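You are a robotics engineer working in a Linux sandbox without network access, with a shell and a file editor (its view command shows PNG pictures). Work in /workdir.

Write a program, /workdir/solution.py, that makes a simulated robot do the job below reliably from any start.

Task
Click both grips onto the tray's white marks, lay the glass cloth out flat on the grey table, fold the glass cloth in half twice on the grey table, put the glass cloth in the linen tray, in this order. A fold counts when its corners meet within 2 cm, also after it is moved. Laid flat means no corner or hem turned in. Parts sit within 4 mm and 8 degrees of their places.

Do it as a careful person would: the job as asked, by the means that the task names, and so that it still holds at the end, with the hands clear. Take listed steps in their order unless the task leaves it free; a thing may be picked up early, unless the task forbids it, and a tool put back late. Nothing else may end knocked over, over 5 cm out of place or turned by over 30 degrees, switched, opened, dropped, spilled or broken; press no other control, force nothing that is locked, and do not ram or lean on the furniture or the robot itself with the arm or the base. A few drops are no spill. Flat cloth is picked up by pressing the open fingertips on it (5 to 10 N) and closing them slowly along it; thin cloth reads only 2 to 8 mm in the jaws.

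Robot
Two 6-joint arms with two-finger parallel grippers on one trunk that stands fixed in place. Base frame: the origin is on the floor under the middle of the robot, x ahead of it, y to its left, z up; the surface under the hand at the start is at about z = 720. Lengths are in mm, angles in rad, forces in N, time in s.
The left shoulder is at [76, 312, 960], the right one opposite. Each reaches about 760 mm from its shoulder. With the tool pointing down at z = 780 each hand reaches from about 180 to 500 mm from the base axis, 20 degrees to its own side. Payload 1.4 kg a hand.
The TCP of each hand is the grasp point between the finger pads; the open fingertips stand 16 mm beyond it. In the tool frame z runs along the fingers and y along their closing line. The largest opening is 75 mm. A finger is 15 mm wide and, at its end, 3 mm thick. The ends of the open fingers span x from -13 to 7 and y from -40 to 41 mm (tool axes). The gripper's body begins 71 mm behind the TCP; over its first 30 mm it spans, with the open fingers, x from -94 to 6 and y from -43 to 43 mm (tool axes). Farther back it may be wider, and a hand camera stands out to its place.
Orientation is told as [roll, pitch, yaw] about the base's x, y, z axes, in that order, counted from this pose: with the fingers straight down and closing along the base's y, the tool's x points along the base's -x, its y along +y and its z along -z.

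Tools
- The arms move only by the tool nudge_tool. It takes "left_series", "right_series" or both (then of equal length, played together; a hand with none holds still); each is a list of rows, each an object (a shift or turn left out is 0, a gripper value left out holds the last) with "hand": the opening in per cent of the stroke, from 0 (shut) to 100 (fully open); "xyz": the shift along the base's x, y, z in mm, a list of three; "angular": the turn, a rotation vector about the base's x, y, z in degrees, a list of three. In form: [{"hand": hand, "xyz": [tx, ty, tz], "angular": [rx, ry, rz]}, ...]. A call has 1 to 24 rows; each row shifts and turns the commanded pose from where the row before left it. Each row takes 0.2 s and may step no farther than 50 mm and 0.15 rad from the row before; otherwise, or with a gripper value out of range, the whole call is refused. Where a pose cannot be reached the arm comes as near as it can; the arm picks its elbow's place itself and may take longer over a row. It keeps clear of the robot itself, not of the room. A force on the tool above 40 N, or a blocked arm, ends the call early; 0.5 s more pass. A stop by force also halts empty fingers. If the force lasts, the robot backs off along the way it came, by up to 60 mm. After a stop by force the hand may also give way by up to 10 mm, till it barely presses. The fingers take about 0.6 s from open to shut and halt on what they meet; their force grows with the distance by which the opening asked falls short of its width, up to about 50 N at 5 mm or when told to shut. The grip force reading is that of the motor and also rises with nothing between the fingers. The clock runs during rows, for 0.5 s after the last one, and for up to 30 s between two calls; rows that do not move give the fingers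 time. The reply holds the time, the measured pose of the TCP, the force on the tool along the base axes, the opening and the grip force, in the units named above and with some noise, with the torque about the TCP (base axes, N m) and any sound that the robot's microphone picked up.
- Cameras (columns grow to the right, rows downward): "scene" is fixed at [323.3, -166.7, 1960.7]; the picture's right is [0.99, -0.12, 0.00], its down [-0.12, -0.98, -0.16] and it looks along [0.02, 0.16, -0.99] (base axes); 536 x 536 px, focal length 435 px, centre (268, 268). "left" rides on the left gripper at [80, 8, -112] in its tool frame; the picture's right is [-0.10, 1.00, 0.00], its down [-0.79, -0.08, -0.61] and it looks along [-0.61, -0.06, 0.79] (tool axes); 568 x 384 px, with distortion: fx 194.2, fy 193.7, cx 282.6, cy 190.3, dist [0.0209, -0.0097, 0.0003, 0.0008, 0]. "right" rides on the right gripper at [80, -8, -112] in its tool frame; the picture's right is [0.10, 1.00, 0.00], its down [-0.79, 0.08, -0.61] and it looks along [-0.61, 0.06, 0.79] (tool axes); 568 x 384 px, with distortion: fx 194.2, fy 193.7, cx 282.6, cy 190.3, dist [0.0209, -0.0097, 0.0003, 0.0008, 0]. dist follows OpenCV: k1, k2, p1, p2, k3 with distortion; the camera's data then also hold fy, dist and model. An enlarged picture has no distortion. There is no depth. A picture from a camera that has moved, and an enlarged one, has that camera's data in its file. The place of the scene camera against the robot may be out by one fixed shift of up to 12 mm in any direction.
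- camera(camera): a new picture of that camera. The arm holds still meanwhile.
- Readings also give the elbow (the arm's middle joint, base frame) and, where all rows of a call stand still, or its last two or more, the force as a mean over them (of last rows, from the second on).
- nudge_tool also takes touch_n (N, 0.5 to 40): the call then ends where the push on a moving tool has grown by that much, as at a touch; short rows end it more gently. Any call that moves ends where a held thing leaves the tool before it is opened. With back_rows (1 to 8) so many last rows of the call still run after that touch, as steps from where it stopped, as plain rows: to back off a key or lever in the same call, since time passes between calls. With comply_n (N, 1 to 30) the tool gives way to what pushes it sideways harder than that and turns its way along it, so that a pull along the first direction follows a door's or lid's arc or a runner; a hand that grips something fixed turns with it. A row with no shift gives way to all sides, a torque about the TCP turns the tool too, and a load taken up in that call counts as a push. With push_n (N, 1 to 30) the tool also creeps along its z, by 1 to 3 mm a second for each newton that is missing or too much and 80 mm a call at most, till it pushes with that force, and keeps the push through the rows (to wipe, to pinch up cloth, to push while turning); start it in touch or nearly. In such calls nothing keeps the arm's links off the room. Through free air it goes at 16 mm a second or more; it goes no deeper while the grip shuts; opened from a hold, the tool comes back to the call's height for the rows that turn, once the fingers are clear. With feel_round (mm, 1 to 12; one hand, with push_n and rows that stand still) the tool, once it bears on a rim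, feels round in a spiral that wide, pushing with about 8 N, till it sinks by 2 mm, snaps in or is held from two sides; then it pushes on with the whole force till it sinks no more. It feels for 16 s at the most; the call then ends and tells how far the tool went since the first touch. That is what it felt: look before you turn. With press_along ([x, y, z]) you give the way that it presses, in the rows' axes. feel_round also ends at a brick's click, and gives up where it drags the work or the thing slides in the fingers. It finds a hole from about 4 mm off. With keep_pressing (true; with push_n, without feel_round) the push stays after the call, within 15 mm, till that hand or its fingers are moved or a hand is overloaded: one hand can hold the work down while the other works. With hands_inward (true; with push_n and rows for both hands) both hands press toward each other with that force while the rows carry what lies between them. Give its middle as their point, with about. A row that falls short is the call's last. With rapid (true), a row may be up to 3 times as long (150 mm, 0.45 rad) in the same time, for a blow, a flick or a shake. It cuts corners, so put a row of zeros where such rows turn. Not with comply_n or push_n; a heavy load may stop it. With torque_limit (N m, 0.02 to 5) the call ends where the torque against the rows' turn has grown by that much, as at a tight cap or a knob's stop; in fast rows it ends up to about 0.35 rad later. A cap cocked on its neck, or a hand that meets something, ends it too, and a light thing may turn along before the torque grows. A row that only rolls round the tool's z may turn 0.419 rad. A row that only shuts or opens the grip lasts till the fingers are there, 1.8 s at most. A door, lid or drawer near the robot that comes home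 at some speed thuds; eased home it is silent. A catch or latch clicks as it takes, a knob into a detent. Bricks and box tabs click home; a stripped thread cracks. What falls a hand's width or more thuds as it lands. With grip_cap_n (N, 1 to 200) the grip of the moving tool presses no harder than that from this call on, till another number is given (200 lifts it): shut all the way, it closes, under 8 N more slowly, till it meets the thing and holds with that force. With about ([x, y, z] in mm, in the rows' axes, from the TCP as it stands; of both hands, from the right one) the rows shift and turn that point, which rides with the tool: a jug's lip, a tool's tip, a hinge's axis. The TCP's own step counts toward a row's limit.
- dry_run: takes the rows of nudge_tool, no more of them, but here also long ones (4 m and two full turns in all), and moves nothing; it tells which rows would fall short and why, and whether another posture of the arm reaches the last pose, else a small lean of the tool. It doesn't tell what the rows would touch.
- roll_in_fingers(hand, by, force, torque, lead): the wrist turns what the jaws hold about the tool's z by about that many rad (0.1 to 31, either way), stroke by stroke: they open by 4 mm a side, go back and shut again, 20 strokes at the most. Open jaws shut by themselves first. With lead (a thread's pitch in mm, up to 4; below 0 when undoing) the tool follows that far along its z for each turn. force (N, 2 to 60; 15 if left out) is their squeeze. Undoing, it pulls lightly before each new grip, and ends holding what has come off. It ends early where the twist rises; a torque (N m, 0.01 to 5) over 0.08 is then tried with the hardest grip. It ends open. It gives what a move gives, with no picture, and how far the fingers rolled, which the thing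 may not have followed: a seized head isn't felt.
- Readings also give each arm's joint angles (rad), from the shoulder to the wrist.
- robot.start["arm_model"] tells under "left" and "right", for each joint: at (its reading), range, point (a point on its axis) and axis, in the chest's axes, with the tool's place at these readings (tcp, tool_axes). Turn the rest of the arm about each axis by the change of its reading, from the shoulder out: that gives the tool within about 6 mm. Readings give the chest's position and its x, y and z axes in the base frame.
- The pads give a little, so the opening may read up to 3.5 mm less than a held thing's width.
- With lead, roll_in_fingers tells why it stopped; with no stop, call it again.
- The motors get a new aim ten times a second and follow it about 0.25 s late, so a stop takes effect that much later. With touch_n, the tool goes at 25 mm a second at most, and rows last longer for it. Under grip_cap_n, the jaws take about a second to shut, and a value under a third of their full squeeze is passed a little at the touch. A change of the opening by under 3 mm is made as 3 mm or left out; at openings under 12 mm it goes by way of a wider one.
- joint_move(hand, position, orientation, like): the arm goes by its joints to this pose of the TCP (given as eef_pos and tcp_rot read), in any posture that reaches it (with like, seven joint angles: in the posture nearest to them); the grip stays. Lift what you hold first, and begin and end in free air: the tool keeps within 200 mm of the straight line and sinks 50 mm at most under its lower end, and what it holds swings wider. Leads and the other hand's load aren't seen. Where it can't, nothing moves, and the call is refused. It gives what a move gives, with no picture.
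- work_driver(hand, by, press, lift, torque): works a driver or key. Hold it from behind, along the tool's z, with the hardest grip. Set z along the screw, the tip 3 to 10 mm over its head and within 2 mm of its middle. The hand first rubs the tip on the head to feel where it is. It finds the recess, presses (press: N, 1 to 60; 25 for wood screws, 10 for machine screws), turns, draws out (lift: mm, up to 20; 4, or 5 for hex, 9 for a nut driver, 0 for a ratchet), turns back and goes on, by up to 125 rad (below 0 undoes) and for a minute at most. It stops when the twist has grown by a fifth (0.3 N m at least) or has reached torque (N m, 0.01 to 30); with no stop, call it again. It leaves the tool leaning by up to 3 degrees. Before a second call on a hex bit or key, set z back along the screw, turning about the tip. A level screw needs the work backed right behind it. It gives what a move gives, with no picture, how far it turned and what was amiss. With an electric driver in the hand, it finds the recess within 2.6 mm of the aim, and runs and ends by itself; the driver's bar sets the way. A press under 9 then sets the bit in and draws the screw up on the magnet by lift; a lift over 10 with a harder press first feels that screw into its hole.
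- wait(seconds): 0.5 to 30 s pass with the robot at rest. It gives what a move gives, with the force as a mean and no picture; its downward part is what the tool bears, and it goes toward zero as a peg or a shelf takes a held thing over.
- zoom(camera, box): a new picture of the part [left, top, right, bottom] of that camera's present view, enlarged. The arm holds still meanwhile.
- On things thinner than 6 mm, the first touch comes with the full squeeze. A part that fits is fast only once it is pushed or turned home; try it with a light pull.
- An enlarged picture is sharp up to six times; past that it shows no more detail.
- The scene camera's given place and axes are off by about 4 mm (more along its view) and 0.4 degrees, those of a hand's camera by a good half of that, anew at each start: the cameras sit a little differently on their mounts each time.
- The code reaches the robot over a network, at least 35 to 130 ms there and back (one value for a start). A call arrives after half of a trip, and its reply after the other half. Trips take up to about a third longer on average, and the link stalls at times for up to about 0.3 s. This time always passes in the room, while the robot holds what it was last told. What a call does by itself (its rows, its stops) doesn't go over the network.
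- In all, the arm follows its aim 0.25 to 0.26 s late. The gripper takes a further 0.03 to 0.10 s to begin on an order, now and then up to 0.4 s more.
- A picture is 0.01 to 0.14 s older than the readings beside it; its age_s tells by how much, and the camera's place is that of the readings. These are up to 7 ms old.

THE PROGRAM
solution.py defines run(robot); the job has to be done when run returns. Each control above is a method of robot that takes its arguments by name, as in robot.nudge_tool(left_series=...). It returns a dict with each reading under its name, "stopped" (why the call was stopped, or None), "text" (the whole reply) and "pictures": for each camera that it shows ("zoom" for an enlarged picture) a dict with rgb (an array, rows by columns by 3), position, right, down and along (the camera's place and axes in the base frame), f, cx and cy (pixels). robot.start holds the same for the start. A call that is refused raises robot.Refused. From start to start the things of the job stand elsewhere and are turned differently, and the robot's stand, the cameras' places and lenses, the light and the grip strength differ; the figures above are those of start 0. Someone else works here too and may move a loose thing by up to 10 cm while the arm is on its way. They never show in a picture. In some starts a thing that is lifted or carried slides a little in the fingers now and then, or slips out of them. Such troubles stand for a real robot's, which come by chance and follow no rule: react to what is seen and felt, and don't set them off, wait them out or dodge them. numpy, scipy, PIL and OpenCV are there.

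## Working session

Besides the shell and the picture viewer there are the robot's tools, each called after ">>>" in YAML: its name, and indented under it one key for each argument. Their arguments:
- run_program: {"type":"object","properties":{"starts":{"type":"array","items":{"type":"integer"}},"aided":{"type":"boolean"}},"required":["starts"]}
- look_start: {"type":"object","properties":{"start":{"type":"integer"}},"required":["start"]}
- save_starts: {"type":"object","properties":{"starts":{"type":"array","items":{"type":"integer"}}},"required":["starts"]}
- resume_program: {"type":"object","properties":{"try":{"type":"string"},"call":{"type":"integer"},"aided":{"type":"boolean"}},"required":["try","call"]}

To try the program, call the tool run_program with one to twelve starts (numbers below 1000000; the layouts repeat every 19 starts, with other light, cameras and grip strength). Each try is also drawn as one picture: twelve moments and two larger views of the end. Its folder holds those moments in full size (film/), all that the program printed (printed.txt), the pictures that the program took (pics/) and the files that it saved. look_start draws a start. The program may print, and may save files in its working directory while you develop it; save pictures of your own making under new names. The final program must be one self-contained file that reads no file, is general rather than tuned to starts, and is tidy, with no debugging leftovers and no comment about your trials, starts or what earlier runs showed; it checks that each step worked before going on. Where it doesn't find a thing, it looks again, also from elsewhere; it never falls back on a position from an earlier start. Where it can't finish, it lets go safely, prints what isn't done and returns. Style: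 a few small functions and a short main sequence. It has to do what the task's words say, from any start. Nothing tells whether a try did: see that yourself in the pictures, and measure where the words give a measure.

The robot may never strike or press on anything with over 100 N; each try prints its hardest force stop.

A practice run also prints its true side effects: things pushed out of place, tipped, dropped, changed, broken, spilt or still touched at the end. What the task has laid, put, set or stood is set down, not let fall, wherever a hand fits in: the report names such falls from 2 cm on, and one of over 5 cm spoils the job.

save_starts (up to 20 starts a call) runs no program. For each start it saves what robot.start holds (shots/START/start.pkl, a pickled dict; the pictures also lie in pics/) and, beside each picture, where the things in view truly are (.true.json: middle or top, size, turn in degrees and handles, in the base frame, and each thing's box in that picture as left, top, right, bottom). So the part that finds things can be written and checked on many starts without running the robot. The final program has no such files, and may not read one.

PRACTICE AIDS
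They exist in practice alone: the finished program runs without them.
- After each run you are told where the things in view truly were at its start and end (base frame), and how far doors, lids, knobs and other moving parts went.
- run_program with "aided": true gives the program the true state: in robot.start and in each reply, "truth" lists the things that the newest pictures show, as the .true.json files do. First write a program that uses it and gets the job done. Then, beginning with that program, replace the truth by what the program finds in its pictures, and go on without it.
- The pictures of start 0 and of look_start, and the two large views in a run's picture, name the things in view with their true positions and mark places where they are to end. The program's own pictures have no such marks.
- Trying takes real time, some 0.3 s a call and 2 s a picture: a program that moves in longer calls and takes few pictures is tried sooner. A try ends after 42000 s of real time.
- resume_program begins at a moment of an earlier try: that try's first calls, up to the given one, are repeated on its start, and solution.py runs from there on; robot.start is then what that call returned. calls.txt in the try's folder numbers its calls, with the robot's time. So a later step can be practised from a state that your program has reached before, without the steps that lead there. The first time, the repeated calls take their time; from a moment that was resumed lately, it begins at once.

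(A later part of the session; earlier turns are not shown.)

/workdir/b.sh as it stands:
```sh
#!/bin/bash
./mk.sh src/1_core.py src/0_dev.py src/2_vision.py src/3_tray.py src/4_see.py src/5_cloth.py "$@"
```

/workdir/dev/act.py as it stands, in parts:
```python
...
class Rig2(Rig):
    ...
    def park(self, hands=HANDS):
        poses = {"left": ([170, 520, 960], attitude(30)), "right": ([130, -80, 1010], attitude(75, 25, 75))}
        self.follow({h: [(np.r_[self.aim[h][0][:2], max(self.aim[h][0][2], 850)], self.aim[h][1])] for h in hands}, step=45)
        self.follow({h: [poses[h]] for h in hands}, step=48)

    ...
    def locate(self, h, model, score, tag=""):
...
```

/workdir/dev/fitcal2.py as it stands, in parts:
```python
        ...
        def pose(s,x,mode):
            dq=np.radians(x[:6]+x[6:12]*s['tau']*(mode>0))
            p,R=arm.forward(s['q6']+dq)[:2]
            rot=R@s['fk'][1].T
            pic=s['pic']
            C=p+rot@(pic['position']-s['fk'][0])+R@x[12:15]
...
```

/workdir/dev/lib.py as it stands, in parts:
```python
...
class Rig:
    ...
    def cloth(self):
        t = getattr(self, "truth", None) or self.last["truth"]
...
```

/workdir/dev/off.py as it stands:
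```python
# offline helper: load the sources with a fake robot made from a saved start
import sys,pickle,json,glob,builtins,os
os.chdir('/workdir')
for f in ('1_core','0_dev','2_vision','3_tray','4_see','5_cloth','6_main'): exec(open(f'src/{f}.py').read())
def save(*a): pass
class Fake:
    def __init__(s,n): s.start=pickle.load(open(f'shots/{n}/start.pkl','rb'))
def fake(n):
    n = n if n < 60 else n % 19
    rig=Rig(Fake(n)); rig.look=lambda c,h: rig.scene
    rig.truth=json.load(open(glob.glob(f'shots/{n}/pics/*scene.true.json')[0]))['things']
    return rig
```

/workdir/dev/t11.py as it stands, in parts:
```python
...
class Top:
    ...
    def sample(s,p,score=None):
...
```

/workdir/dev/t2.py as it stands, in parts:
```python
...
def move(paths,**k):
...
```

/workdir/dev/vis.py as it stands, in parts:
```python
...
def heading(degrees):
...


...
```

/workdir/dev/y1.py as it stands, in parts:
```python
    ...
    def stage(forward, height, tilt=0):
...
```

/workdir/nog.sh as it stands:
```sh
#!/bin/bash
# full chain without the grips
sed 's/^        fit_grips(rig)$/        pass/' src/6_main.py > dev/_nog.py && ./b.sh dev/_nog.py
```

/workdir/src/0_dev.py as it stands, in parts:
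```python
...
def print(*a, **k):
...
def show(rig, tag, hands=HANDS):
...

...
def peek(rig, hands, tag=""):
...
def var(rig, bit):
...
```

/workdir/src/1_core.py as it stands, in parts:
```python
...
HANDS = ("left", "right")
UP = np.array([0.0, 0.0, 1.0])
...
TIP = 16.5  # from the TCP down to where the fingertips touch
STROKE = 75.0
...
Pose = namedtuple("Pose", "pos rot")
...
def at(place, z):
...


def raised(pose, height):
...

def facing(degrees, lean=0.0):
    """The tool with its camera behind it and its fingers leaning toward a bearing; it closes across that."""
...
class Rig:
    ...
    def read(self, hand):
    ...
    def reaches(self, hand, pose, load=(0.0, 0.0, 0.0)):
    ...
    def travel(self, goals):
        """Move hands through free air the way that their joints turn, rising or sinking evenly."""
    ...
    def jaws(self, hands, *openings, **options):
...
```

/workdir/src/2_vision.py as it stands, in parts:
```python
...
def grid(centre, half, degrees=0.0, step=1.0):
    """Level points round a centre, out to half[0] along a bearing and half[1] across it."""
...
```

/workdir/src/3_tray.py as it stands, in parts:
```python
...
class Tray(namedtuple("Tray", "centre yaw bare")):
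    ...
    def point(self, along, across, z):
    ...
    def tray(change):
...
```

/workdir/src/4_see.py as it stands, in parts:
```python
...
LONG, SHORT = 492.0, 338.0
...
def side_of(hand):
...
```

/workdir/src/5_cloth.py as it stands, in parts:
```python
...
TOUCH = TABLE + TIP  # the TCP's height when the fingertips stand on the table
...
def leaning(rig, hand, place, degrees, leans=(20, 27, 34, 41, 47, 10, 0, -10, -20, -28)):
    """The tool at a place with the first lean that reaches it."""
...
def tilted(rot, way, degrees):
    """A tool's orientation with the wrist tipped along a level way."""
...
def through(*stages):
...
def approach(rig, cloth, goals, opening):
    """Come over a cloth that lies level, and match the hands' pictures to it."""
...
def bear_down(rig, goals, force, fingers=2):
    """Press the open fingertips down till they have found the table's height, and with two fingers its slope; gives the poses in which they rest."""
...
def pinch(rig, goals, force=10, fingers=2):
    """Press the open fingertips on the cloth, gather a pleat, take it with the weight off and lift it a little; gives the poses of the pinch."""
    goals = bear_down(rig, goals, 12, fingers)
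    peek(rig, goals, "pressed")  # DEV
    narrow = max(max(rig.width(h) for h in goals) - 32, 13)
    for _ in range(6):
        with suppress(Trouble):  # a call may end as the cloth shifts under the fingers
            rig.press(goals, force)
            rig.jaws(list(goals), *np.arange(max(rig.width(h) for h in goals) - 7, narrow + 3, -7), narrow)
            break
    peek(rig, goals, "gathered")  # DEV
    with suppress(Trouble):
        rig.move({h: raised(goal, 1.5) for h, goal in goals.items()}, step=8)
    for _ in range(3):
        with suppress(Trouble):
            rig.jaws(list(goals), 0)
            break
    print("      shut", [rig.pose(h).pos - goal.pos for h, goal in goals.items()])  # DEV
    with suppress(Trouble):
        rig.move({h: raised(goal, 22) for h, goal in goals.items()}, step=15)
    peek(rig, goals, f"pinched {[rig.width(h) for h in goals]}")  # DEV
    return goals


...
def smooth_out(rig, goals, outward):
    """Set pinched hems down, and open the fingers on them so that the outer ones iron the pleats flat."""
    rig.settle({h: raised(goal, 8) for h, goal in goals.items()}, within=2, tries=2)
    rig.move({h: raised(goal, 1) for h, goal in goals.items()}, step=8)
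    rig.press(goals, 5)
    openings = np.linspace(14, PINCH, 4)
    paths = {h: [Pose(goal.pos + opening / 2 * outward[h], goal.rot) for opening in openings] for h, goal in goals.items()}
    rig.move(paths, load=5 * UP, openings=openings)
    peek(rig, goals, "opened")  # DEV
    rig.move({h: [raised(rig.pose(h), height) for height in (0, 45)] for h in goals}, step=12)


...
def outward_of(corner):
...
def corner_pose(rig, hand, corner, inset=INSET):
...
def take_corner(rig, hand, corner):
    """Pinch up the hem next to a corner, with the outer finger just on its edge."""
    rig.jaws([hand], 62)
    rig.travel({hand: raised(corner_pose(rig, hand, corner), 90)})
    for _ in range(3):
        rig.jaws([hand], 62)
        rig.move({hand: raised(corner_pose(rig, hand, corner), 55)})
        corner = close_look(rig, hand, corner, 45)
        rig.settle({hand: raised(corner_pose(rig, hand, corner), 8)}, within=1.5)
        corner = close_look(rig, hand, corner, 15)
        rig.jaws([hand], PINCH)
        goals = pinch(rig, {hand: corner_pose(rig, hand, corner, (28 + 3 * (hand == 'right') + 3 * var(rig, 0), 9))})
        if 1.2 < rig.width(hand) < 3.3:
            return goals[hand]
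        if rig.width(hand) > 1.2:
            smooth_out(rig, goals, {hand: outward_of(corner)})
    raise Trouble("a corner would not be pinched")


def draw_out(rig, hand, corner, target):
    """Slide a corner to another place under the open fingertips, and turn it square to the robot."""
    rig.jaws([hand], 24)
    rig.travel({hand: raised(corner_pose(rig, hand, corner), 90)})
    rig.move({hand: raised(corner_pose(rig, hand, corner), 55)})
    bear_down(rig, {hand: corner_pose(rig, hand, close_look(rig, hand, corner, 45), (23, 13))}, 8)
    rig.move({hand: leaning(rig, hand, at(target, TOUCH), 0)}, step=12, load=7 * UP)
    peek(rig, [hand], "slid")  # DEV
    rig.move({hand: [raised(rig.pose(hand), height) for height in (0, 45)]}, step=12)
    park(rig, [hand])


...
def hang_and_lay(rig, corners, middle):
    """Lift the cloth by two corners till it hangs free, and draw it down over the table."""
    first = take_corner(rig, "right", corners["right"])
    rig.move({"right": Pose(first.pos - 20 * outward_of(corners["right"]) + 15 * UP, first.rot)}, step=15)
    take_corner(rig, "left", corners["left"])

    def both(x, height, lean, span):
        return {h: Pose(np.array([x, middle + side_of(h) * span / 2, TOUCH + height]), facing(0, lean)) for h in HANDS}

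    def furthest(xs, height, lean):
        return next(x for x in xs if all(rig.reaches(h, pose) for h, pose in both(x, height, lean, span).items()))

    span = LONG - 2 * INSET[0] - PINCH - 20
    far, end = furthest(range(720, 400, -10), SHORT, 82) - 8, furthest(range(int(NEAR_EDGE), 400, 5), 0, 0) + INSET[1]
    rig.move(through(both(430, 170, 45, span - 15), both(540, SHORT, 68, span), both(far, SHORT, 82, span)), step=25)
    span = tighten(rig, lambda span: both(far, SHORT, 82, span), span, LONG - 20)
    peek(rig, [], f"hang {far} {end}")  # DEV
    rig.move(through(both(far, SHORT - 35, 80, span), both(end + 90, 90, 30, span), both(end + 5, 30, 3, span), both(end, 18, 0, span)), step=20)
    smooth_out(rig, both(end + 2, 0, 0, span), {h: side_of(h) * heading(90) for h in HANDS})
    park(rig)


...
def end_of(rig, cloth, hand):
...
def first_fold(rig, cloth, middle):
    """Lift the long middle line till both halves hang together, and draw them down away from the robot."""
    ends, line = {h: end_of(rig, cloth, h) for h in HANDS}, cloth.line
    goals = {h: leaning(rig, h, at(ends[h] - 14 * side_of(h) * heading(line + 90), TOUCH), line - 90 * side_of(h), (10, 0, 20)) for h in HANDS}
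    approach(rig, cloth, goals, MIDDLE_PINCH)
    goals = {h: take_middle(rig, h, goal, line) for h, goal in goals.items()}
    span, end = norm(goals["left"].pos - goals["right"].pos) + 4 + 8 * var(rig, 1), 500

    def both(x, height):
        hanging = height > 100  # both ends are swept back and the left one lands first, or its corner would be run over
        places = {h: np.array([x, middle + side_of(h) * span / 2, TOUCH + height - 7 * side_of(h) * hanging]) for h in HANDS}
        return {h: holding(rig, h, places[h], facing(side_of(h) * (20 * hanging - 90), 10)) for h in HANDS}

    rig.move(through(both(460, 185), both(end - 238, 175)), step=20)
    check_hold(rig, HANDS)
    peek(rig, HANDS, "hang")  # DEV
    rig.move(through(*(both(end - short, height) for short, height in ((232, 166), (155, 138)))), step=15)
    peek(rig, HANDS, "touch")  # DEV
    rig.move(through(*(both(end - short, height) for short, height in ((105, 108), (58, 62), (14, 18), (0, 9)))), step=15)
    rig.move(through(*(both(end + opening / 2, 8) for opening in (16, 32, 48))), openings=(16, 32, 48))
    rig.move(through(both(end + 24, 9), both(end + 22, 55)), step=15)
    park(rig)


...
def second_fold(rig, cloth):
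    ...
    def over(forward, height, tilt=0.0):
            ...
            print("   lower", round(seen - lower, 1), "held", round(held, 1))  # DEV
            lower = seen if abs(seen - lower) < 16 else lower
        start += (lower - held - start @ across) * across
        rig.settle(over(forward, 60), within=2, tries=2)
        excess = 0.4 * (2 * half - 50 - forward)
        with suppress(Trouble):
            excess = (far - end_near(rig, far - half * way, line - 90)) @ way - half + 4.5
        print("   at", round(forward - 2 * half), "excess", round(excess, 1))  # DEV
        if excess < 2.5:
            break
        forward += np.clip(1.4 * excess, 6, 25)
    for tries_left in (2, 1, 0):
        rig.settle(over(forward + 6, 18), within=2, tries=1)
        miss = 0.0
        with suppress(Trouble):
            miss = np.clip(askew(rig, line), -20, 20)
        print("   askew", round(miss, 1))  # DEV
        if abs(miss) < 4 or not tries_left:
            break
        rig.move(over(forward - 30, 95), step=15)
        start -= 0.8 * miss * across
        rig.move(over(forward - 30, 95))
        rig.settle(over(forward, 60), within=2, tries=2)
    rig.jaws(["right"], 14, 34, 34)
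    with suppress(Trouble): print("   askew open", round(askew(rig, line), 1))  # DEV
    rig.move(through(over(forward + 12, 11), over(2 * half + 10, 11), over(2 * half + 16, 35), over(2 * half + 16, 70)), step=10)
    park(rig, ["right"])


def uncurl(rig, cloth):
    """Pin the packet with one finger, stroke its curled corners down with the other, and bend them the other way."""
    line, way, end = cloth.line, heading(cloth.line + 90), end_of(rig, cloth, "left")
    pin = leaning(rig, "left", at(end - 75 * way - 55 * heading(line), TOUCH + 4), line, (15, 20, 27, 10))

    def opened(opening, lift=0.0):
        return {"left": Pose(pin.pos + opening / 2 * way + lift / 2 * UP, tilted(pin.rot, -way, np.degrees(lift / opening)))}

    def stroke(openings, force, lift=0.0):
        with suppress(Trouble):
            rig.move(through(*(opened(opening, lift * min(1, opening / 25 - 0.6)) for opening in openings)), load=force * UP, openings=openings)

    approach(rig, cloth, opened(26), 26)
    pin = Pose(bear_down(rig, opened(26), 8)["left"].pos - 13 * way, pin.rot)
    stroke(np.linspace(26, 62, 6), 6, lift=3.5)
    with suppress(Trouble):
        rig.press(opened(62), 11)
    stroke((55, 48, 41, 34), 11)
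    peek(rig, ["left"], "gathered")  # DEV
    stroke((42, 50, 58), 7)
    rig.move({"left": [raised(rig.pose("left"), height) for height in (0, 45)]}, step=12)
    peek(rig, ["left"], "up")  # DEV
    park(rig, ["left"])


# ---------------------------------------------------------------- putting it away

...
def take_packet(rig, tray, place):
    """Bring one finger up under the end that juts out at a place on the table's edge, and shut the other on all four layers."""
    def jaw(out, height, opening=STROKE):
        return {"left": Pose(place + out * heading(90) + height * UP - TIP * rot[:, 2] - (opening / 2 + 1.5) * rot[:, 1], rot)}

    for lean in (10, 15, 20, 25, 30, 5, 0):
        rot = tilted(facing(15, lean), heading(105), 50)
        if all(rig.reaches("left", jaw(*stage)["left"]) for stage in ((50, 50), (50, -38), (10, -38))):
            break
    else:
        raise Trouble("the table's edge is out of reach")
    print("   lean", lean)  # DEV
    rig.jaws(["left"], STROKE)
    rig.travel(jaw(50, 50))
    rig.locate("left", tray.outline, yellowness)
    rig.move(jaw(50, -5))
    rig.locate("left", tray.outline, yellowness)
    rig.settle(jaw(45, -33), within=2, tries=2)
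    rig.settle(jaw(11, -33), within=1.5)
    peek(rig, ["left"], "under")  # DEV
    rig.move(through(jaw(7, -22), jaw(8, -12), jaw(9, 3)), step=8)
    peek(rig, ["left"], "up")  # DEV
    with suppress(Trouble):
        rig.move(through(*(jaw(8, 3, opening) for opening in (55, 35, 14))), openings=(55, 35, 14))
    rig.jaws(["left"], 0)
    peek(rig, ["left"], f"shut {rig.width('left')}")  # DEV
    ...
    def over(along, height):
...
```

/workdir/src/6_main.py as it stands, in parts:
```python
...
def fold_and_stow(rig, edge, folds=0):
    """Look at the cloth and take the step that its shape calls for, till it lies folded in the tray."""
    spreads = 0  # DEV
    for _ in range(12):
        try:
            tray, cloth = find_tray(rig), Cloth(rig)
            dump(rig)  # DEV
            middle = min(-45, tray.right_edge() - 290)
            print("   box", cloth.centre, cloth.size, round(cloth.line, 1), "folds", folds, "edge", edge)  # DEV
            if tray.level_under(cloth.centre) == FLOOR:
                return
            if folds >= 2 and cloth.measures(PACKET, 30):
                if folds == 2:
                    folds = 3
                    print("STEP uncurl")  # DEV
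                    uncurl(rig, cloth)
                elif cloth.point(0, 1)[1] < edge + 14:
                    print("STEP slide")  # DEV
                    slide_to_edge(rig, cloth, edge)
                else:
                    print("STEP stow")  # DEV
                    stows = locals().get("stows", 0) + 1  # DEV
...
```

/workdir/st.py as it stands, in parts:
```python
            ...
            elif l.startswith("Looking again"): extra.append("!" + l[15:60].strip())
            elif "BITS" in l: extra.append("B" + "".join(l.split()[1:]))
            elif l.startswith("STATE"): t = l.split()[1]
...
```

```bash
cd /workdir && cp -r src src_old13 && python3 - <<'E'
import re
p="src/5_cloth.py"; s=open(p).read()
def rep(a,b):
    global s
    assert s.count(a)==1,(a,s.count(a))
    s=s.replace(a,b)
rep('''    for _ in range(3):
        rig.jaws([hand], 62)
        rig.move({hand: raised(corner_pose(rig, hand, corner), 55)})''','''    for roll in (0.0, 1.0, -1.0, 0.0):
        rig.jaws([hand], 62)
        rig.move({hand: raised(corner_pose(rig, hand, corner), 55)})''')
rep('''        goals = pinch(rig, {hand: corner_pose(rig, hand, corner, (28 + 3 * (hand == 'right') + 3 * var(rig, 0), 9))})
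''','''        goal = corner_pose(rig, hand, corner, (28 + 4 * (hand == "right"), 9))
        goals = pinch(rig, {hand: Pose(goal.pos, tilted(goal.rot, outward_of(corner), roll))}, fingers=1 if roll else 2)
''')
rep('''    def both(x, height, lean, span):
        return {h: Pose(np.array([x, middle + side_of(h) * span / 2, TOUCH + height]), facing(0, lean)) for h in HANDS}
''','''    def both(x, height, lean, span, splay=0.0):
        rots = {h: tilted(facing(0, lean), heading(-90 * side_of(h)), splay) for h in HANDS}
        return {h: Pose(np.array([x, middle + side_of(h) * span / 2 - TIP * rot[1, 2], TOUCH + height]), rot) for h, rot in rots.items()}
''')
rep('''    rig.move(through(both(far, SHORT - 35, 80, span), both(end + 90, 90, 30, span), both(end + 5, 30, 3, span), both(end, 18, 0, span)), step=20)
''','''    rig.move(through(both(far, SHORT - 35, 80, span), both(end + 110, 100, 30, span, 12), both(end + 30, 28, 5, span, 25)), step=20)
    peek(rig, HANDS, "over")  # DEV
    rig.move(through(both(end + 2, 5, 0, span, 25), both(end + 2, 6, 0, span)), step=10)  # with the fingers splayed, the corners' tips land pointing outward
    peek(rig, HANDS, "down")  # DEV
''')
rep("+ 4 + 8 * var(rig, 1), 500","+ 12 + 8 * var(rig, 1), 500")
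rep("        if excess < 2.5:","        if excess < 4:")
rep('''    rig.move(through(over(forward + 12, 11), over(2 * half + 10, 11), over(2 * half + 16, 35), over(2 * half + 16, 70)), step=10)
''','''    if var(rig, 0):  # DEV
        rig.move(through(over(forward + 12, 35), over(forward + 12, 70)), step=10); return park(rig, ["right"])  # DEV
    rig.move(through(over(forward + 41, 15), over(forward + 47, 35), over(forward + 47, 70)), step=10)
''')
a=s.index("def uncurl("); b=s.index("# ---------------------------------------------------------------- putting it away")
s=s[:a]+'''def rolled_back(cloth):
    """How far from the packet's loose end the edges of its top layers show."""
    points = grid(cloth.point(0, 1) - 60 * heading(cloth.line + 90), (60, 66), cloth.line - 90)
    steep = np.abs(ndimage.gaussian_filter(np.log(cloth.view.sample(points, lightness) + 10), (1, 2), order=(1, 0))) > 0.022
    green = ndimage.binary_erosion((cloth.view.sample(points, greenness) > 0)[[15, -1]].all(0), iterations=4, border_value=1)
    return np.percentile(np.r_[0, (steep * np.arange(len(steep))[:, None]).max(0)[green]], 75)


def spreader(pin, way, opening, roll):
    """The left tool with one finger at a pin and the other one further along a way, lifted by a roll."""
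    return {"left": Pose(pin.pos + opening / 2 * (way + np.radians(roll) * UP), tilted(pin.rot, -way, roll))}


def pin_down(rig, cloth, back, aside, opening, roll):
    """Stand the left fingers on the packet, the rear one at a distance from the loose end; gives that finger's pose."""
    way, end = heading(cloth.line + 90), end_of(rig, cloth, "left")
    pin = leaning(rig, "left", at(end - back * way + aside * heading(cloth.line), TOUCH + 4), cloth.line, (15, 20, 27, 10))
    goals = spreader(pin, way, opening, roll)
    approach(rig, cloth, goals, opening)
    return Pose(at(bear_down(rig, goals, 8, 1 if roll else 2)["left"].pos - opening / 2 * way, pin.pos[2]), pin.rot)


def stroke(rig, cloth, pin, stages, force):
    """Move the free finger through stages of opening and roll while the other one stays on its pin."""
    with suppress(Trouble):
        rig.move(through(*(spreader(pin, heading(cloth.line + 90), *stage) for stage in stages)), load=force * UP, openings=[stage[0] for stage in stages])


def lift_off(rig, hands):
    rig.move({h: [raised(rig.pose(h), height) for height in (0, 45)] for h in hands}, step=12)


def unroll(rig, cloth):
    """Pin the packet behind its rolled hem with one finger, and push the roll open with the other."""
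    pin = pin_down(rig, cloth, rolled_back(cloth) + 26, -25, 13, 3)
    peek(rig, ["left"], "pinned")  # DEV
    stroke(rig, cloth, pin, [(opening, 3) for opening in np.linspace(13, STROKE, 9)], 7)
    peek(rig, ["left"], "stroked")  # DEV
    lift_off(rig, ["left"])
    park(rig, ["left"])


def uncurl(rig, cloth):
    """Pin the packet with one finger, stroke its curled corners down with the other, and bend them the other way."""
    pin = pin_down(rig, cloth, 75, -55, 26, 0)
    stroke(rig, cloth, pin, ((26, 3), (33, 4.5), (40, 5), (48, 4), (55, 3.5), (62, 3)), 6)
    stroke(rig, cloth, pin, [(opening, 0) for opening in (62, 62, 55, 48, 41, 34)], 11)
    peek(rig, ["left"], "gathered")  # DEV
    stroke(rig, cloth, pin, [(opening, 0) for opening in (42, 50, 58)], 7)
    lift_off(rig, ["left"])
    peek(rig, ["left"], "up")  # DEV
    park(rig, ["left"])


'''+s[b:]
rep('''    rig.move({h: [raised(rig.pose(h), height) for height in (0, 45)] for h in goals}, step=12)
''','''    lift_off(rig, goals)
''')
rep('''    rig.move({hand: [raised(rig.pose(hand), height) for height in (0, 45)]}, step=12)
''','''    lift_off(rig, [hand])
''')
rep('''    rig.travel(jaw(50, 50))
    rig.locate("left", tray.outline, yellowness)
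    rig.move(jaw(50, -5))
    rig.locate("left", tray.outline, yellowness)
''','''    rig.travel(jaw(50, 90))
    with suppress(Trouble):
        rig.locate("left", tray.outline, yellowness)
    rig.move(jaw(50, -5))
''')
rep("for stage in ((50, 50), (50, -38), (10, -38))","for stage in ((50, 90), (50, -38), (10, -38))")
open(p,"w").write(s)
p="src/6_main.py"; s=open(p).read()
rep('''                if folds == 2:
''','''                print("   rolled", rolled_back(cloth))  # DEV
                if folds == 2 and rolled_back(cloth) > 48:
                    print("STEP unroll")  # DEV
                    unrolls = locals().get("unrolls", 0) + 1  # DEV
                    if unrolls > 3: break  # DEV
                    unroll(rig, cloth)
                elif folds == 2:
''')
rep("for _ in range(12):","for _ in range(16):")
open(p,"w").write(s)
E
sed -i 's/^            elif "BITS" in l/            elif "   rolled" in l: out[-1] += " r" + l.split()[1]\n&/' st.py; ./nog.sh; python3 - <<'E'
exec(open("/workdir/dev/off.py").read())
rig=fake(3)
for middle in (-45,-130):
  for x,hh,lean,sp in ((404,100,30,12),(324,28,5,25),(296,5,0,25)):
    rots = {h: tilted(facing(0, lean), heading(-90 * side_of(h)), sp) for h in HANDS}
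    P={h: Pose(np.array([x, middle + side_of(h) * 420 / 2 - TIP * rot[1, 2], TOUCH + hh]), rot) for h, rot in rots.items()}
    builtins.print([(P[h].pos,P[h].rot[:,2].round(2),rig.reaches(h,P[h])) for h in HANDS])
E
```

```text
built
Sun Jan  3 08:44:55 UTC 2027
[(array([404. , 162. , 836.5]), array([ 0.5,  0.2, -0.8]), True), (array([ 404. , -252. ,  836.5]), array([ 0.5, -0.2, -0.8]), True)]
[(array([324. , 158.1, 764.5]), array([ 0.1,  0.4, -0.9]), True), (array([ 324. , -248.1,  764.5]), array([ 0.1, -0.4, -0.9]), True)]
[(array([296. , 158. , 741.5]), array([-0. ,  0.4, -0.9]), True), (array([ 296. , -248. ,  741.5]), array([-0. , -0.4, -0.9]), True)]
[(array([404. ,  77. , 836.5]), array([ 0.5,  0.2, -0.8]), True), (array([ 404. , -337. ,  836.5]), array([ 0.5, -0.2, -0.8]), True)]
[(array([324. ,  73.1, 764.5]), array([ 0.1,  0.4, -0.9]), True), (array([ 324. , -333.1,  764.5]), array([ 0.1, -0.4, -0.9]), True)]
[(array([296. ,  73. , 741.5]), array([-0. ,  0.4, -0.9]), True), (array([ 296. , -333. ,  741.5]), array([-0. , -0.4, -0.9]), True)]
```

>>> run_program:
  starts: [61,63,64,65,70,71,73,76,78,79,80,81]
  aided: true

```text
start 61: the program ran to its end; ended at 446 s after 455 calls; force stops 0; side effects: none; picture: runs/164_start61/film.png
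truly, at the start (base frame, mm): linen tray middle [390.0, 259.0, 740.0], turned -89.0 degrees; tray grip middle [339.0, 278.0, 736.0], turned -89.0 degrees; tray grip middle [440.0, 240.0, 736.0], turned -89.0 degrees; glass cloth middle [439.0, -268.0, 738.0], its own corners [[384.0, -154.0, 721.0], [526.0, -178.0, 721.0], [432.0, -300.0, 743.0], [275.0, -360.0, 722.0]], 30% lying open; grey table top [547.0, -61.0, 720.0], turned -90.0 degrees; linen tray top [390.0, 259.0, 725.0], turned 1.0 degrees
truly, at the end (base frame, mm): linen tray middle [398.0, 265.0, 740.0], turned -87.0 degrees; glass cloth middle [424.0, 278.0, 736.0], its own corners [[539.0, 361.0, 729.0], [537.0, 355.0, 726.0], [528.0, 354.0, 735.0], [528.0, 359.0, 730.0]], 24% lying open; grey table top [547.0, -61.0, 720.0], turned -90.0 degrees; linen tray top [398.0, 265.0, 725.0], turned 3.0 degrees

start 63: the program ran to its end; ended at 457 s after 460 calls; force stops 0; side effects: none; picture: runs/164_start63/film.png
truly, at the start (base frame, mm): linen tray middle [392.0, 369.0, 740.0], turned -91.0 degrees; tray grip middle [343.0, 390.0, 736.0], turned -91.0 degrees; tray grip middle [442.0, 348.0, 736.0], turned -91.0 degrees; glass cloth middle [439.0, -168.0, 738.0], its own corners [[384.0, -54.0, 721.0], [526.0, -78.0, 721.0], [432.0, -200.0, 743.0], [275.0, -260.0, 722.0]], 30% lying open; grey table top [547.0, 39.0, 720.0], turned -90.0 degrees; linen tray top [392.0, 369.0, 725.0], turned -1.0 degrees
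truly, at the end (base frame, mm): linen tray middle [399.0, 376.0, 740.0], turned -89.0 degrees; tray grip middle [459.0, 352.0, 732.0], turned -94.0 degrees; glass cloth middle [425.0, 402.0, 737.0], its own corners [[557.0, 456.0, 738.0], [557.0, 448.0, 738.0], [525.0, 484.0, 726.0], [513.0, 459.0, 729.0]], 24% lying open; grey table top [547.0, 39.0, 720.0], turned -90.0 degrees; linen tray top [399.0, 376.0, 725.0], turned 1.0 degrees

start 64: the program ran to its end; ended at 423 s after 432 calls; force stops 0; side effects: none; picture: runs/164_start64/film.png
truly, at the start (base frame, mm): linen tray middle [392.0, 319.0, 740.0], turned -91.0 degrees; tray grip middle [343.0, 340.0, 736.0], turned -91.0 degrees; tray grip middle [442.0, 298.0, 736.0], turned -91.0 degrees; glass cloth middle [439.0, -218.0, 738.0], its own corners [[384.0, -104.0, 721.0], [526.0, -128.0, 721.0], [432.0, -250.0, 743.0], [275.0, -310.0, 722.0]], 30% lying open; grey table top [547.0, -11.0, 720.0], turned -90.0 degrees; linen tray top [392.0, 319.0, 725.0], turned -1.0 degrees
truly, at the end (base frame, mm): linen tray middle [402.0, 326.0, 740.0], turned -90.0 degrees; glass cloth middle [425.0, 338.0, 734.0], its own corners [[546.0, 416.0, 730.0], [549.0, 411.0, 726.0], [534.0, 415.0, 731.0], [535.0, 419.0, 728.0]], 26% lying open; grey table top [547.0, -11.0, 720.0], turned -90.0 degrees; linen tray top [402.0, 326.0, 725.0], turned 0.0 degrees

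start 65: the program ran to its end; ended at 513 s after 489 calls; force stops 0; side effects: none; picture: runs/164_start65/film.png
truly, at the start (base frame, mm): linen tray middle [446.0, 254.0, 740.0], turned -87.0 degrees; tray grip middle [395.0, 271.0, 736.0], turned -87.0 degrees; tray grip middle [497.0, 237.0, 736.0], turned -87.0 degrees; glass cloth middle [489.0, -268.0, 738.0], its own corners [[434.0, -154.0, 721.0], [576.0, -178.0, 721.0], [482.0, -300.0, 743.0], [325.0, -360.0, 722.0]], 30% lying open; grey table top [597.0, -61.0, 720.0], turned -90.0 degrees; linen tray top [446.0, 254.0, 725.0], turned 3.0 degrees
truly, at the end (base frame, mm): linen tray middle [451.0, 259.0, 740.0], turned -84.0 degrees; glass cloth middle [467.0, 266.0, 737.0], its own corners [[591.0, 351.0, 727.0], [591.0, 334.0, 726.0], [573.0, 346.0, 730.0], [573.0, 353.0, 727.0]], 25% lying open; grey table top [597.0, -61.0, 720.0], turned -90.0 degrees; linen tray top [451.0, 259.0, 725.0], turned 6.0 degrees

start 70: the program ran to its end; ended at 479 s after 480 calls; force stops 0; side effects: none; picture: runs/164_start70/film.png
truly, at the start (base frame, mm): linen tray middle [394.0, 358.0, 740.0], turned -94.0 degrees; tray grip middle [346.0, 382.0, 736.0], turned -94.0 degrees; tray grip middle [443.0, 335.0, 736.0], turned -94.0 degrees; glass cloth middle [439.0, -168.0, 738.0], its own corners [[384.0, -54.0, 721.0], [526.0, -78.0, 721.0], [432.0, -200.0, 743.0], [275.0, -260.0, 722.0]], 30% lying open; grey table top [547.0, 39.0, 720.0], turned -90.0 degrees; linen tray top [394.0, 358.0, 725.0], turned -4.0 degrees
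truly, at the end (base frame, mm): linen tray middle [402.0, 364.0, 740.0], turned -92.0 degrees; tray grip middle [467.0, 340.0, 732.0], turned -92.0 degrees; glass cloth middle [446.0, 385.0, 735.0], its own corners [[565.0, 446.0, 749.0], [565.0, 446.0, 740.0], [557.0, 446.0, 749.0], [562.0, 451.0, 741.0]], 24% lying open; grey table top [547.0, 39.0, 720.0], turned -90.0 degrees; linen tray top [402.0, 364.0, 725.0], turned -2.0 degrees

start 71: the program ran to its end; ended at 397 s after 417 calls; force stops 1, the hardest at 41 N; side effects: none; picture: runs/164_start71/film.png
truly, at the start (base frame, mm): linen tray middle [449.0, 234.0, 740.0], turned -84.0 degrees; tray grip middle [398.0, 249.0, 736.0], turned -84.0 degrees; tray grip middle [501.0, 220.0, 736.0], turned -84.0 degrees; glass cloth middle [489.0, -268.0, 738.0], its own corners [[434.0, -154.0, 721.0], [576.0, -178.0, 721.0], [482.0, -300.0, 743.0], [325.0, -360.0, 722.0]], 30% lying open; grey table top [597.0, -61.0, 720.0], turned -90.0 degrees; linen tray top [449.0, 234.0, 725.0], turned 6.0 degrees
truly, at the end (base frame, mm): linen tray middle [457.0, 241.0, 740.0], turned -82.0 degrees; glass cloth middle [472.0, 257.0, 734.0], its own corners [[577.0, 360.0, 729.0], [575.0, 356.0, 726.0], [561.0, 351.0, 731.0], [559.0, 364.0, 728.0]], 26% lying open; grey table top [597.0, -61.0, 720.0], turned -90.0 degrees; linen tray top [457.0, 241.0, 725.0], turned 8.0 degrees

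start 73: the program ran to its end; ended at 446 s after 437 calls; force stops 0; side effects: none; picture: runs/164_start73/film.png
truly, at the start (base frame, mm): linen tray middle [400.0, 364.0, 740.0], turned -94.0 degrees; tray grip middle [352.0, 388.0, 736.0], turned -94.0 degrees; tray grip middle [448.0, 340.0, 736.0], turned -94.0 degrees; glass cloth middle [439.0, -168.0, 738.0], its own corners [[384.0, -54.0, 721.0], [526.0, -78.0, 721.0], [432.0, -200.0, 743.0], [275.0, -260.0, 722.0]], 30% lying open; grey table top [547.0, 39.0, 720.0], turned -90.0 degrees; linen tray top [400.0, 364.0, 725.0], turned -4.0 degrees
truly, at the end (base frame, mm): linen tray middle [409.0, 366.0, 740.0], turned -92.0 degrees; tray grip middle [474.0, 343.0, 732.0], turned -91.0 degrees; glass cloth middle [435.0, 386.0, 734.0], its own corners [[563.0, 453.0, 729.0], [564.0, 450.0, 726.0], [549.0, 449.0, 734.0], [549.0, 459.0, 729.0]], 24% lying open; grey table top [547.0, 39.0, 720.0], turned -90.0 degrees; linen tray top [409.0, 366.0, 725.0], turned -2.0 degrees

start 76: the program ran to its end; ended at 365 s after 384 calls; force stops 0; side effects: none; picture: runs/164_start76/film.png
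truly, at the start (base frame, mm): linen tray middle [442.0, 261.0, 740.0], turned -90.0 degrees; tray grip middle [393.0, 281.0, 736.0], turned -90.0 degrees; tray grip middle [492.0, 241.0, 736.0], turned -90.0 degrees; glass cloth middle [489.0, -268.0, 738.0], its own corners [[434.0, -154.0, 721.0], [576.0, -178.0, 721.0], [482.0, -300.0, 743.0], [325.0, -360.0, 722.0]], 30% lying open; grey table top [597.0, -61.0, 720.0], turned -90.0 degrees; linen tray top [442.0, 261.0, 725.0], turned 0.0 degrees
truly, at the end (base frame, mm): linen tray middle [453.0, 264.0, 740.0], turned -89.0 degrees; glass cloth middle [469.0, 272.0, 736.0], its own corners [[587.0, 353.0, 726.0], [587.0, 340.0, 726.0], [571.0, 352.0, 731.0], [572.0, 357.0, 728.0]], 24% lying open; grey table top [597.0, -61.0, 720.0], turned -90.0 degrees; linen tray top [453.0, 264.0, 725.0], turned 1.0 degrees

start 78: the program ran to its end; ended at 420 s after 429 calls; force stops 0; side effects: none; picture: runs/164_start78/film.png
truly, at the start (base frame, mm): linen tray middle [405.0, 291.0, 740.0], turned -80.0 degrees; tray grip middle [352.0, 303.0, 736.0], turned -80.0 degrees; tray grip middle [457.0, 280.0, 736.0], turned -80.0 degrees; glass cloth middle [439.0, -218.0, 738.0], its own corners [[384.0, -104.0, 721.0], [526.0, -128.0, 721.0], [432.0, -250.0, 743.0], [275.0, -310.0, 722.0]], 30% lying open; grey table top [547.0, -11.0, 720.0], turned -90.0 degrees; linen tray top [405.0, 291.0, 725.0], turned 10.0 degrees
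truly, at the end (base frame, mm): linen tray middle [412.0, 297.0, 740.0], turned -78.0 degrees; glass cloth middle [422.0, 308.0, 736.0], its own corners [[515.0, 409.0, 728.0], [520.0, 402.0, 726.0], [520.0, 403.0, 732.0], [519.0, 408.0, 729.0]], 24% lying open; grey table top [547.0, -11.0, 720.0], turned -90.0 degrees; linen tray top [412.0, 297.0, 725.0], turned 12.0 degrees

start 79: the program ran to its end; ended at 493 s after 484 calls; force stops 0; side effects: none; picture: runs/164_start79/film.png
truly, at the start (base frame, mm): linen tray middle [454.0, 299.0, 740.0], turned -93.0 degrees; tray grip middle [405.0, 321.0, 736.0], turned -93.0 degrees; tray grip middle [503.0, 276.0, 736.0], turned -93.0 degrees; glass cloth middle [489.0, -218.0, 738.0], its own corners [[434.0, -104.0, 721.0], [576.0, -128.0, 721.0], [482.0, -250.0, 743.0], [325.0, -310.0, 722.0]], 30% lying open; grey table top [597.0, -11.0, 720.0], turned -90.0 degrees; linen tray top [454.0, 299.0, 725.0], turned -3.0 degrees
truly, at the end (base frame, mm): linen tray middle [455.0, 304.0, 740.0], turned -92.0 degrees; glass cloth middle [459.0, 312.0, 737.0], its own corners [[580.0, 370.0, 726.0], [582.0, 358.0, 726.0], [579.0, 384.0, 728.0], [580.0, 387.0, 726.0]], 24% lying open; grey table top [597.0, -11.0, 720.0], turned -90.0 degrees; linen tray top [455.0, 304.0, 725.0], turned -2.0 degrees

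start 80: the program ran to its end; ended at 434 s after 406 calls; force stops 0; side effects: none; picture: runs/164_start80/film.png
truly, at the start (base frame, mm): linen tray middle [390.0, 259.0, 740.0], turned -89.0 degrees; tray grip middle [339.0, 278.0, 736.0], turned -89.0 degrees; tray grip middle [440.0, 240.0, 736.0], turned -89.0 degrees; glass cloth middle [439.0, -268.0, 738.0], its own corners [[384.0, -154.0, 721.0], [526.0, -178.0, 721.0], [432.0, -300.0, 743.0], [275.0, -360.0, 722.0]], 30% lying open; grey table top [547.0, -61.0, 720.0], turned -90.0 degrees; linen tray top [390.0, 259.0, 725.0], turned 1.0 degrees
truly, at the end (base frame, mm): linen tray middle [398.0, 264.0, 740.0], turned -87.0 degrees; glass cloth middle [424.0, 272.0, 736.0], its own corners [[546.0, 355.0, 726.0], [548.0, 334.0, 726.0], [526.0, 350.0, 730.0], [532.0, 357.0, 727.0]], 25% lying open; grey table top [547.0, -61.0, 720.0], turned -90.0 degrees; linen tray top [398.0, 264.0, 725.0], turned 3.0 degrees

start 81: the program ran to its end; ended at 397 s after 418 calls; force stops 0; side effects: none; picture: runs/164_start81/film.png
truly, at the start (base frame, mm): linen tray middle [447.0, 250.0, 740.0], turned -99.0 degrees; tray grip middle [401.0, 278.0, 736.0], turned -99.0 degrees; tray grip middle [493.0, 222.0, 736.0], turned -99.0 degrees; glass cloth middle [489.0, -268.0, 738.0], its own corners [[434.0, -154.0, 721.0], [576.0, -178.0, 721.0], [482.0, -300.0, 743.0], [325.0, -360.0, 722.0]], 30% lying open; grey table top [597.0, -61.0, 720.0], turned -90.0 degrees; linen tray top [447.0, 250.0, 725.0], turned -9.0 degrees
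truly, at the end (base frame, mm): linen tray middle [456.0, 256.0, 740.0], turned -97.0 degrees; glass cloth middle [486.0, 258.0, 734.0], its own corners [[618.0, 312.0, 727.0], [609.0, 308.0, 726.0], [614.0, 314.0, 730.0], [618.0, 309.0, 729.0]], 25% lying open; grey table top [597.0, -61.0, 720.0], turned -90.0 degrees; linen tray top [456.0, 256.0, 725.0], turned -7.0 degrees
```

```bash
cd /workdir; ./st.py 164
```

```text
164_start61 t 395.1 grips ; spread 0.41 h63 ; spread w2.9 w2.1 1.0 h6 ; fold1 w2.2 w2.2 B00 [-8,1,2][-10,3,2] 8/11 ; fold2 w4.5 [-4,0,-1][-3,4,-6] 4/8|8/9|13/5 r18.0 ; uncurl [-4,-1,-1][-5,-5,-6] 4/9|8/9|13/6 r17.0 ; slide [-5,-2,-1][-4,-6,-8] 5/11|9/9|14/6 r5.0 ; stow w4.0 [11,1,-1][9,0,-9] 11/13|7/7|15/10 ; home [11,2,-1][9,1,-9] 11/13|7/7|14/11
164_start63 t 418.5 grips ; spread 0.39 h65 ; spread w2.9 w2.1 0.97 h15 ; fold1 w2.2 w2.2 B01 [-9,3,4][-6,2,2] 10/7 ; fold2 w4.5 [-5,29,-10][-24,106,-5] 31/109|11/82|110/34 r106.75 ; unroll [-6,25,-7][-12,102,-6] 27/103|10/78|103/29 r90.25 ; unroll [-8,24,-4][28,22,-22] 26/42|9/32|35/26 r28.0 ; uncurl [-11,25,-7][22,11,-9] 28/26|10/30|17/30 r18.0 ; slide [-6,24,-14][26,5,-10] 28/28|10/32|18/31 r11.0 ; stow w4.8 [45,-4,6][34,-35,11] 46/50|7/27|44/48 ; home [44,-3,9][32,-36,12] 45/50|8/28|44/46
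164_start64 t 384.1 grips ; spread 0.41 h56 ; spread w2.6 w2.6 0.98 h6 ; fold1 w2.1 w2.1 B10 [-7,-2,1][-8,4,2] 7/9 ; fold2 w5.5 [-2,0,-2][-2,8,-13] 3/15|8/13|15/7 r38.0 ; uncurl [-3,1,-2][-2,0,-6] 4/6|8/8|11/6 r13.0 ; slide [-2,0,-3][-2,-2,-8] 4/8|7/8|11/7 r6.0 ; stow w3.9 [11,-2,2][15,-3,-5] 11/16|7/5|12/16 ; home [11,-3,2][15,-4,-5] 12/16|7/5|12/16
164_start65 t 471.1 grips ; spread 0.42 h63 ; spread w2.1 w2.7 0.96 h15 ; spread w2.4 w2.7 0.99 h7 ; fold1 w2.1 w2.1 B01 [-17,4,0][-10,4,2] 17/11 ; fold2 w4.2 [-3,14,-2][3,15,-10] 14/18|17/14|26/17 r40.0 ; uncurl [-4,9,-6][3,13,-9] 12/16|17/11|20/18 r22.0 ; slide [-1,3,-17][4,5,-21] 17/22|15/12|27/20 r20.0 ; stow w3.9 [18,-4,0][17,-14,-4] 18/22|18/9|20/27 ; home [18,-2,0][18,-12,-4] 18/22|17/8|19/26
164_start70 t 457.4 grips ; spread 0.41 h58 ; spread w2.0 w2.0 0.97 h14 ; spread w2.0 w2.7 0.99 h16 ; fold1 w2.0 w2.0 B01 [-6,4,2][-10,9,5] 7/14 ; fold2 w4.1 [-2,7,-1][-7,1,-11] 7/13|7/13|16/5 r28.0 ; uncurl [-2,4,-1][-5,-3,-5] 5/8|8/8|11/5 r30.0 ; slide [-3,2,-3][-6,-5,-8] 5/11|7/10|14/4 r33.0 ; stow w4.1 [4,-4,8][8,0,-9] 10/12|9/10|8/6 ; home [3,-5,8][8,0,-9] 10/12|9/11|8/6
164_start71 t 342.6 grips ; spread 0.42 h62 ; spread w1.9 w2.2 !stopped in row 2 (left hand): the force on th 0.98 h13 ; fold1 w2.2 w2.2 B01 [-9,4,0][-14,4,3] 10/15 ; fold2 w3.8 [3,10,-4][-2,9,-12] 11/15|10/17|21/14 r28.0 ; uncurl [3,8,-2][-3,4,-7] 9/9|11/16|17/12 r19.0 ; slide [3,7,-8][-3,2,-9] 11/10|11/15|18/14 r7.0 ; stow w4.1 [17,-6,2][16,0,-5] 18/17|7/12|18/20 ; home [18,-4,1][14,5,-5] 18/16|5/13|18/18
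164_start73 t 407.5 grips ; spread 0.41 h64 ; spread w2.7 w2.4 0.98 h6 ; fold1 w2.4 w2.0 B11 [-5,2,2][-10,4,3] 6/11 ; fold2 w4.8 [-2,82,-12][-4,78,-7] 83/78|6/10|81/81 r98.0 ; unroll [0,4,-1][-8,6,-9] 4/13|5/14|16/5 r21.0 ; uncurl [0,3,-1][-8,-4,-5] 3/10|5/13|13/5 r14.0 ; slide [0,3,-3][-8,-6,-7] 4/12|5/14|13/6 r3.0 ; stow w4.1 [14,-6,0][14,2,-8] 15/16|4/12|16/17 ; home [14,-6,0][15,1,-8] 15/17|4/11|15/18
164_start76 t 346.6 grips ; spread 0.42 h62 ; spread w2.0 w2.3 0.99 h6 ; fold1 w2.3 w2.3 B11 [-12,6,1][-11,5,3] 13/12 ; fold2 w5.1 [1,11,-2][4,10,-7] 11/13|14/12|19/15 r22.0 ; uncurl [0,10,-2][4,7,-6] 10/10|14/10|16/14 r19.0 ; slide [0,7,-8][3,6,-11] 11/13|13/11|17/16 r9.0 ; stow w3.9 [15,-5,-2][15,-12,-5] 16/20|12/6|17/22 ; home [15,-4,-2][16,-12,-5] 16/21|13/6|17/23
164_start78 t 379.9 grips ; spread 0.42 h61 ; spread w2.1 w2.3 0.99 h7 ; fold1 w2.3 w2.3 B11 [-6,0,2][-9,5,2] 6/10 ; fold2 w4.6 [-5,-8,-3][-9,0,-17] 10/19|7/17|21/10 r29.0 ; uncurl [-6,-10,1][-7,-15,-5] 12/17|6/9|19/11 r7.5 ; slide [-6,-9,2][-7,-13,-3] 11/15|6/7|16/11 r3.5 ; stow w4.0 [-4,3,-1][-1,-2,-6] 5/6|10/5|9/7 ; home [-4,1,-1][0,-1,-6] 4/6|9/6|9/7
164_start79 t 469.2 grips ; spread 0.42 h55 ; spread w2.1 w2.1 0.96 h14 ; spread w2.4 w2.1 1.0 h7 ; fold1 w2.7 w2.4 B00 [-7,-2,2][-9,3,4] 8/10 ; fold2 w4.2 [11,9,2][10,10,-11] 14/18|6/13|13/20 r31.0 ; uncurl [11,5,1][10,5,-4] 12/12|6/8|6/18 r15.0 ; slide [10,5,-2][10,1,-12] 11/16|7/10|10/17 r4.0 ; stow w4.5 [-1,-17,0][3,-26,-2] 17/26|12/4|14/29 ; home [0,-17,0][3,-26,-2] 17/26|12/4|14/29
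164_start80 t 392.2 grips ; spread 0.41 h63 ; spread w2.8 w2.5 0.98 h6 ; fold1 w2.0 w2.0 B01 [-22,2,0][-11,1,3] 22/11 ; fold2 w4.2 [0,3,-2][12,14,-11] 4/21|22/17|20/22 r35.0 ; uncurl [1,7,-1][12,13,-5] 7/18|21/13|17/23 r28.0 ; slide [1,1,-12][12,5,-18] 12/22|21/14|23/24 r16.0 ; stow w4.0 [14,-3,-1][21,-18,-4] 14/28|22/10|21/29 ; home [14,-2,-1][22,-16,-4] 14/27|21/10|21/28
164_start81 t 358.5 grips ; spread 0.42 h63 ; spread w1.9 w2.6 0.98 h8 ; fold1 w2.2 w2.2 B01 [-8,8,2][-10,6,2] 11/12 ; fold2 w3.8 [-15,1,-1][2,18,-31] 15/36|12/38|39/9 r37.5 ; uncurl [-14,-1,-1][3,-2,-5] 14/6|11/11|8/10 r9.5 ; slide [-15,0,-1][2,-4,-5] 15/7|11/12|10/10 r6.0 ; stow w4.3 [0,4,-2][-4,-6,-4] 4/8|10/7|6/10 ; home [0,3,-2][-5,-6,-4] 4/9|10/6|5/10
```

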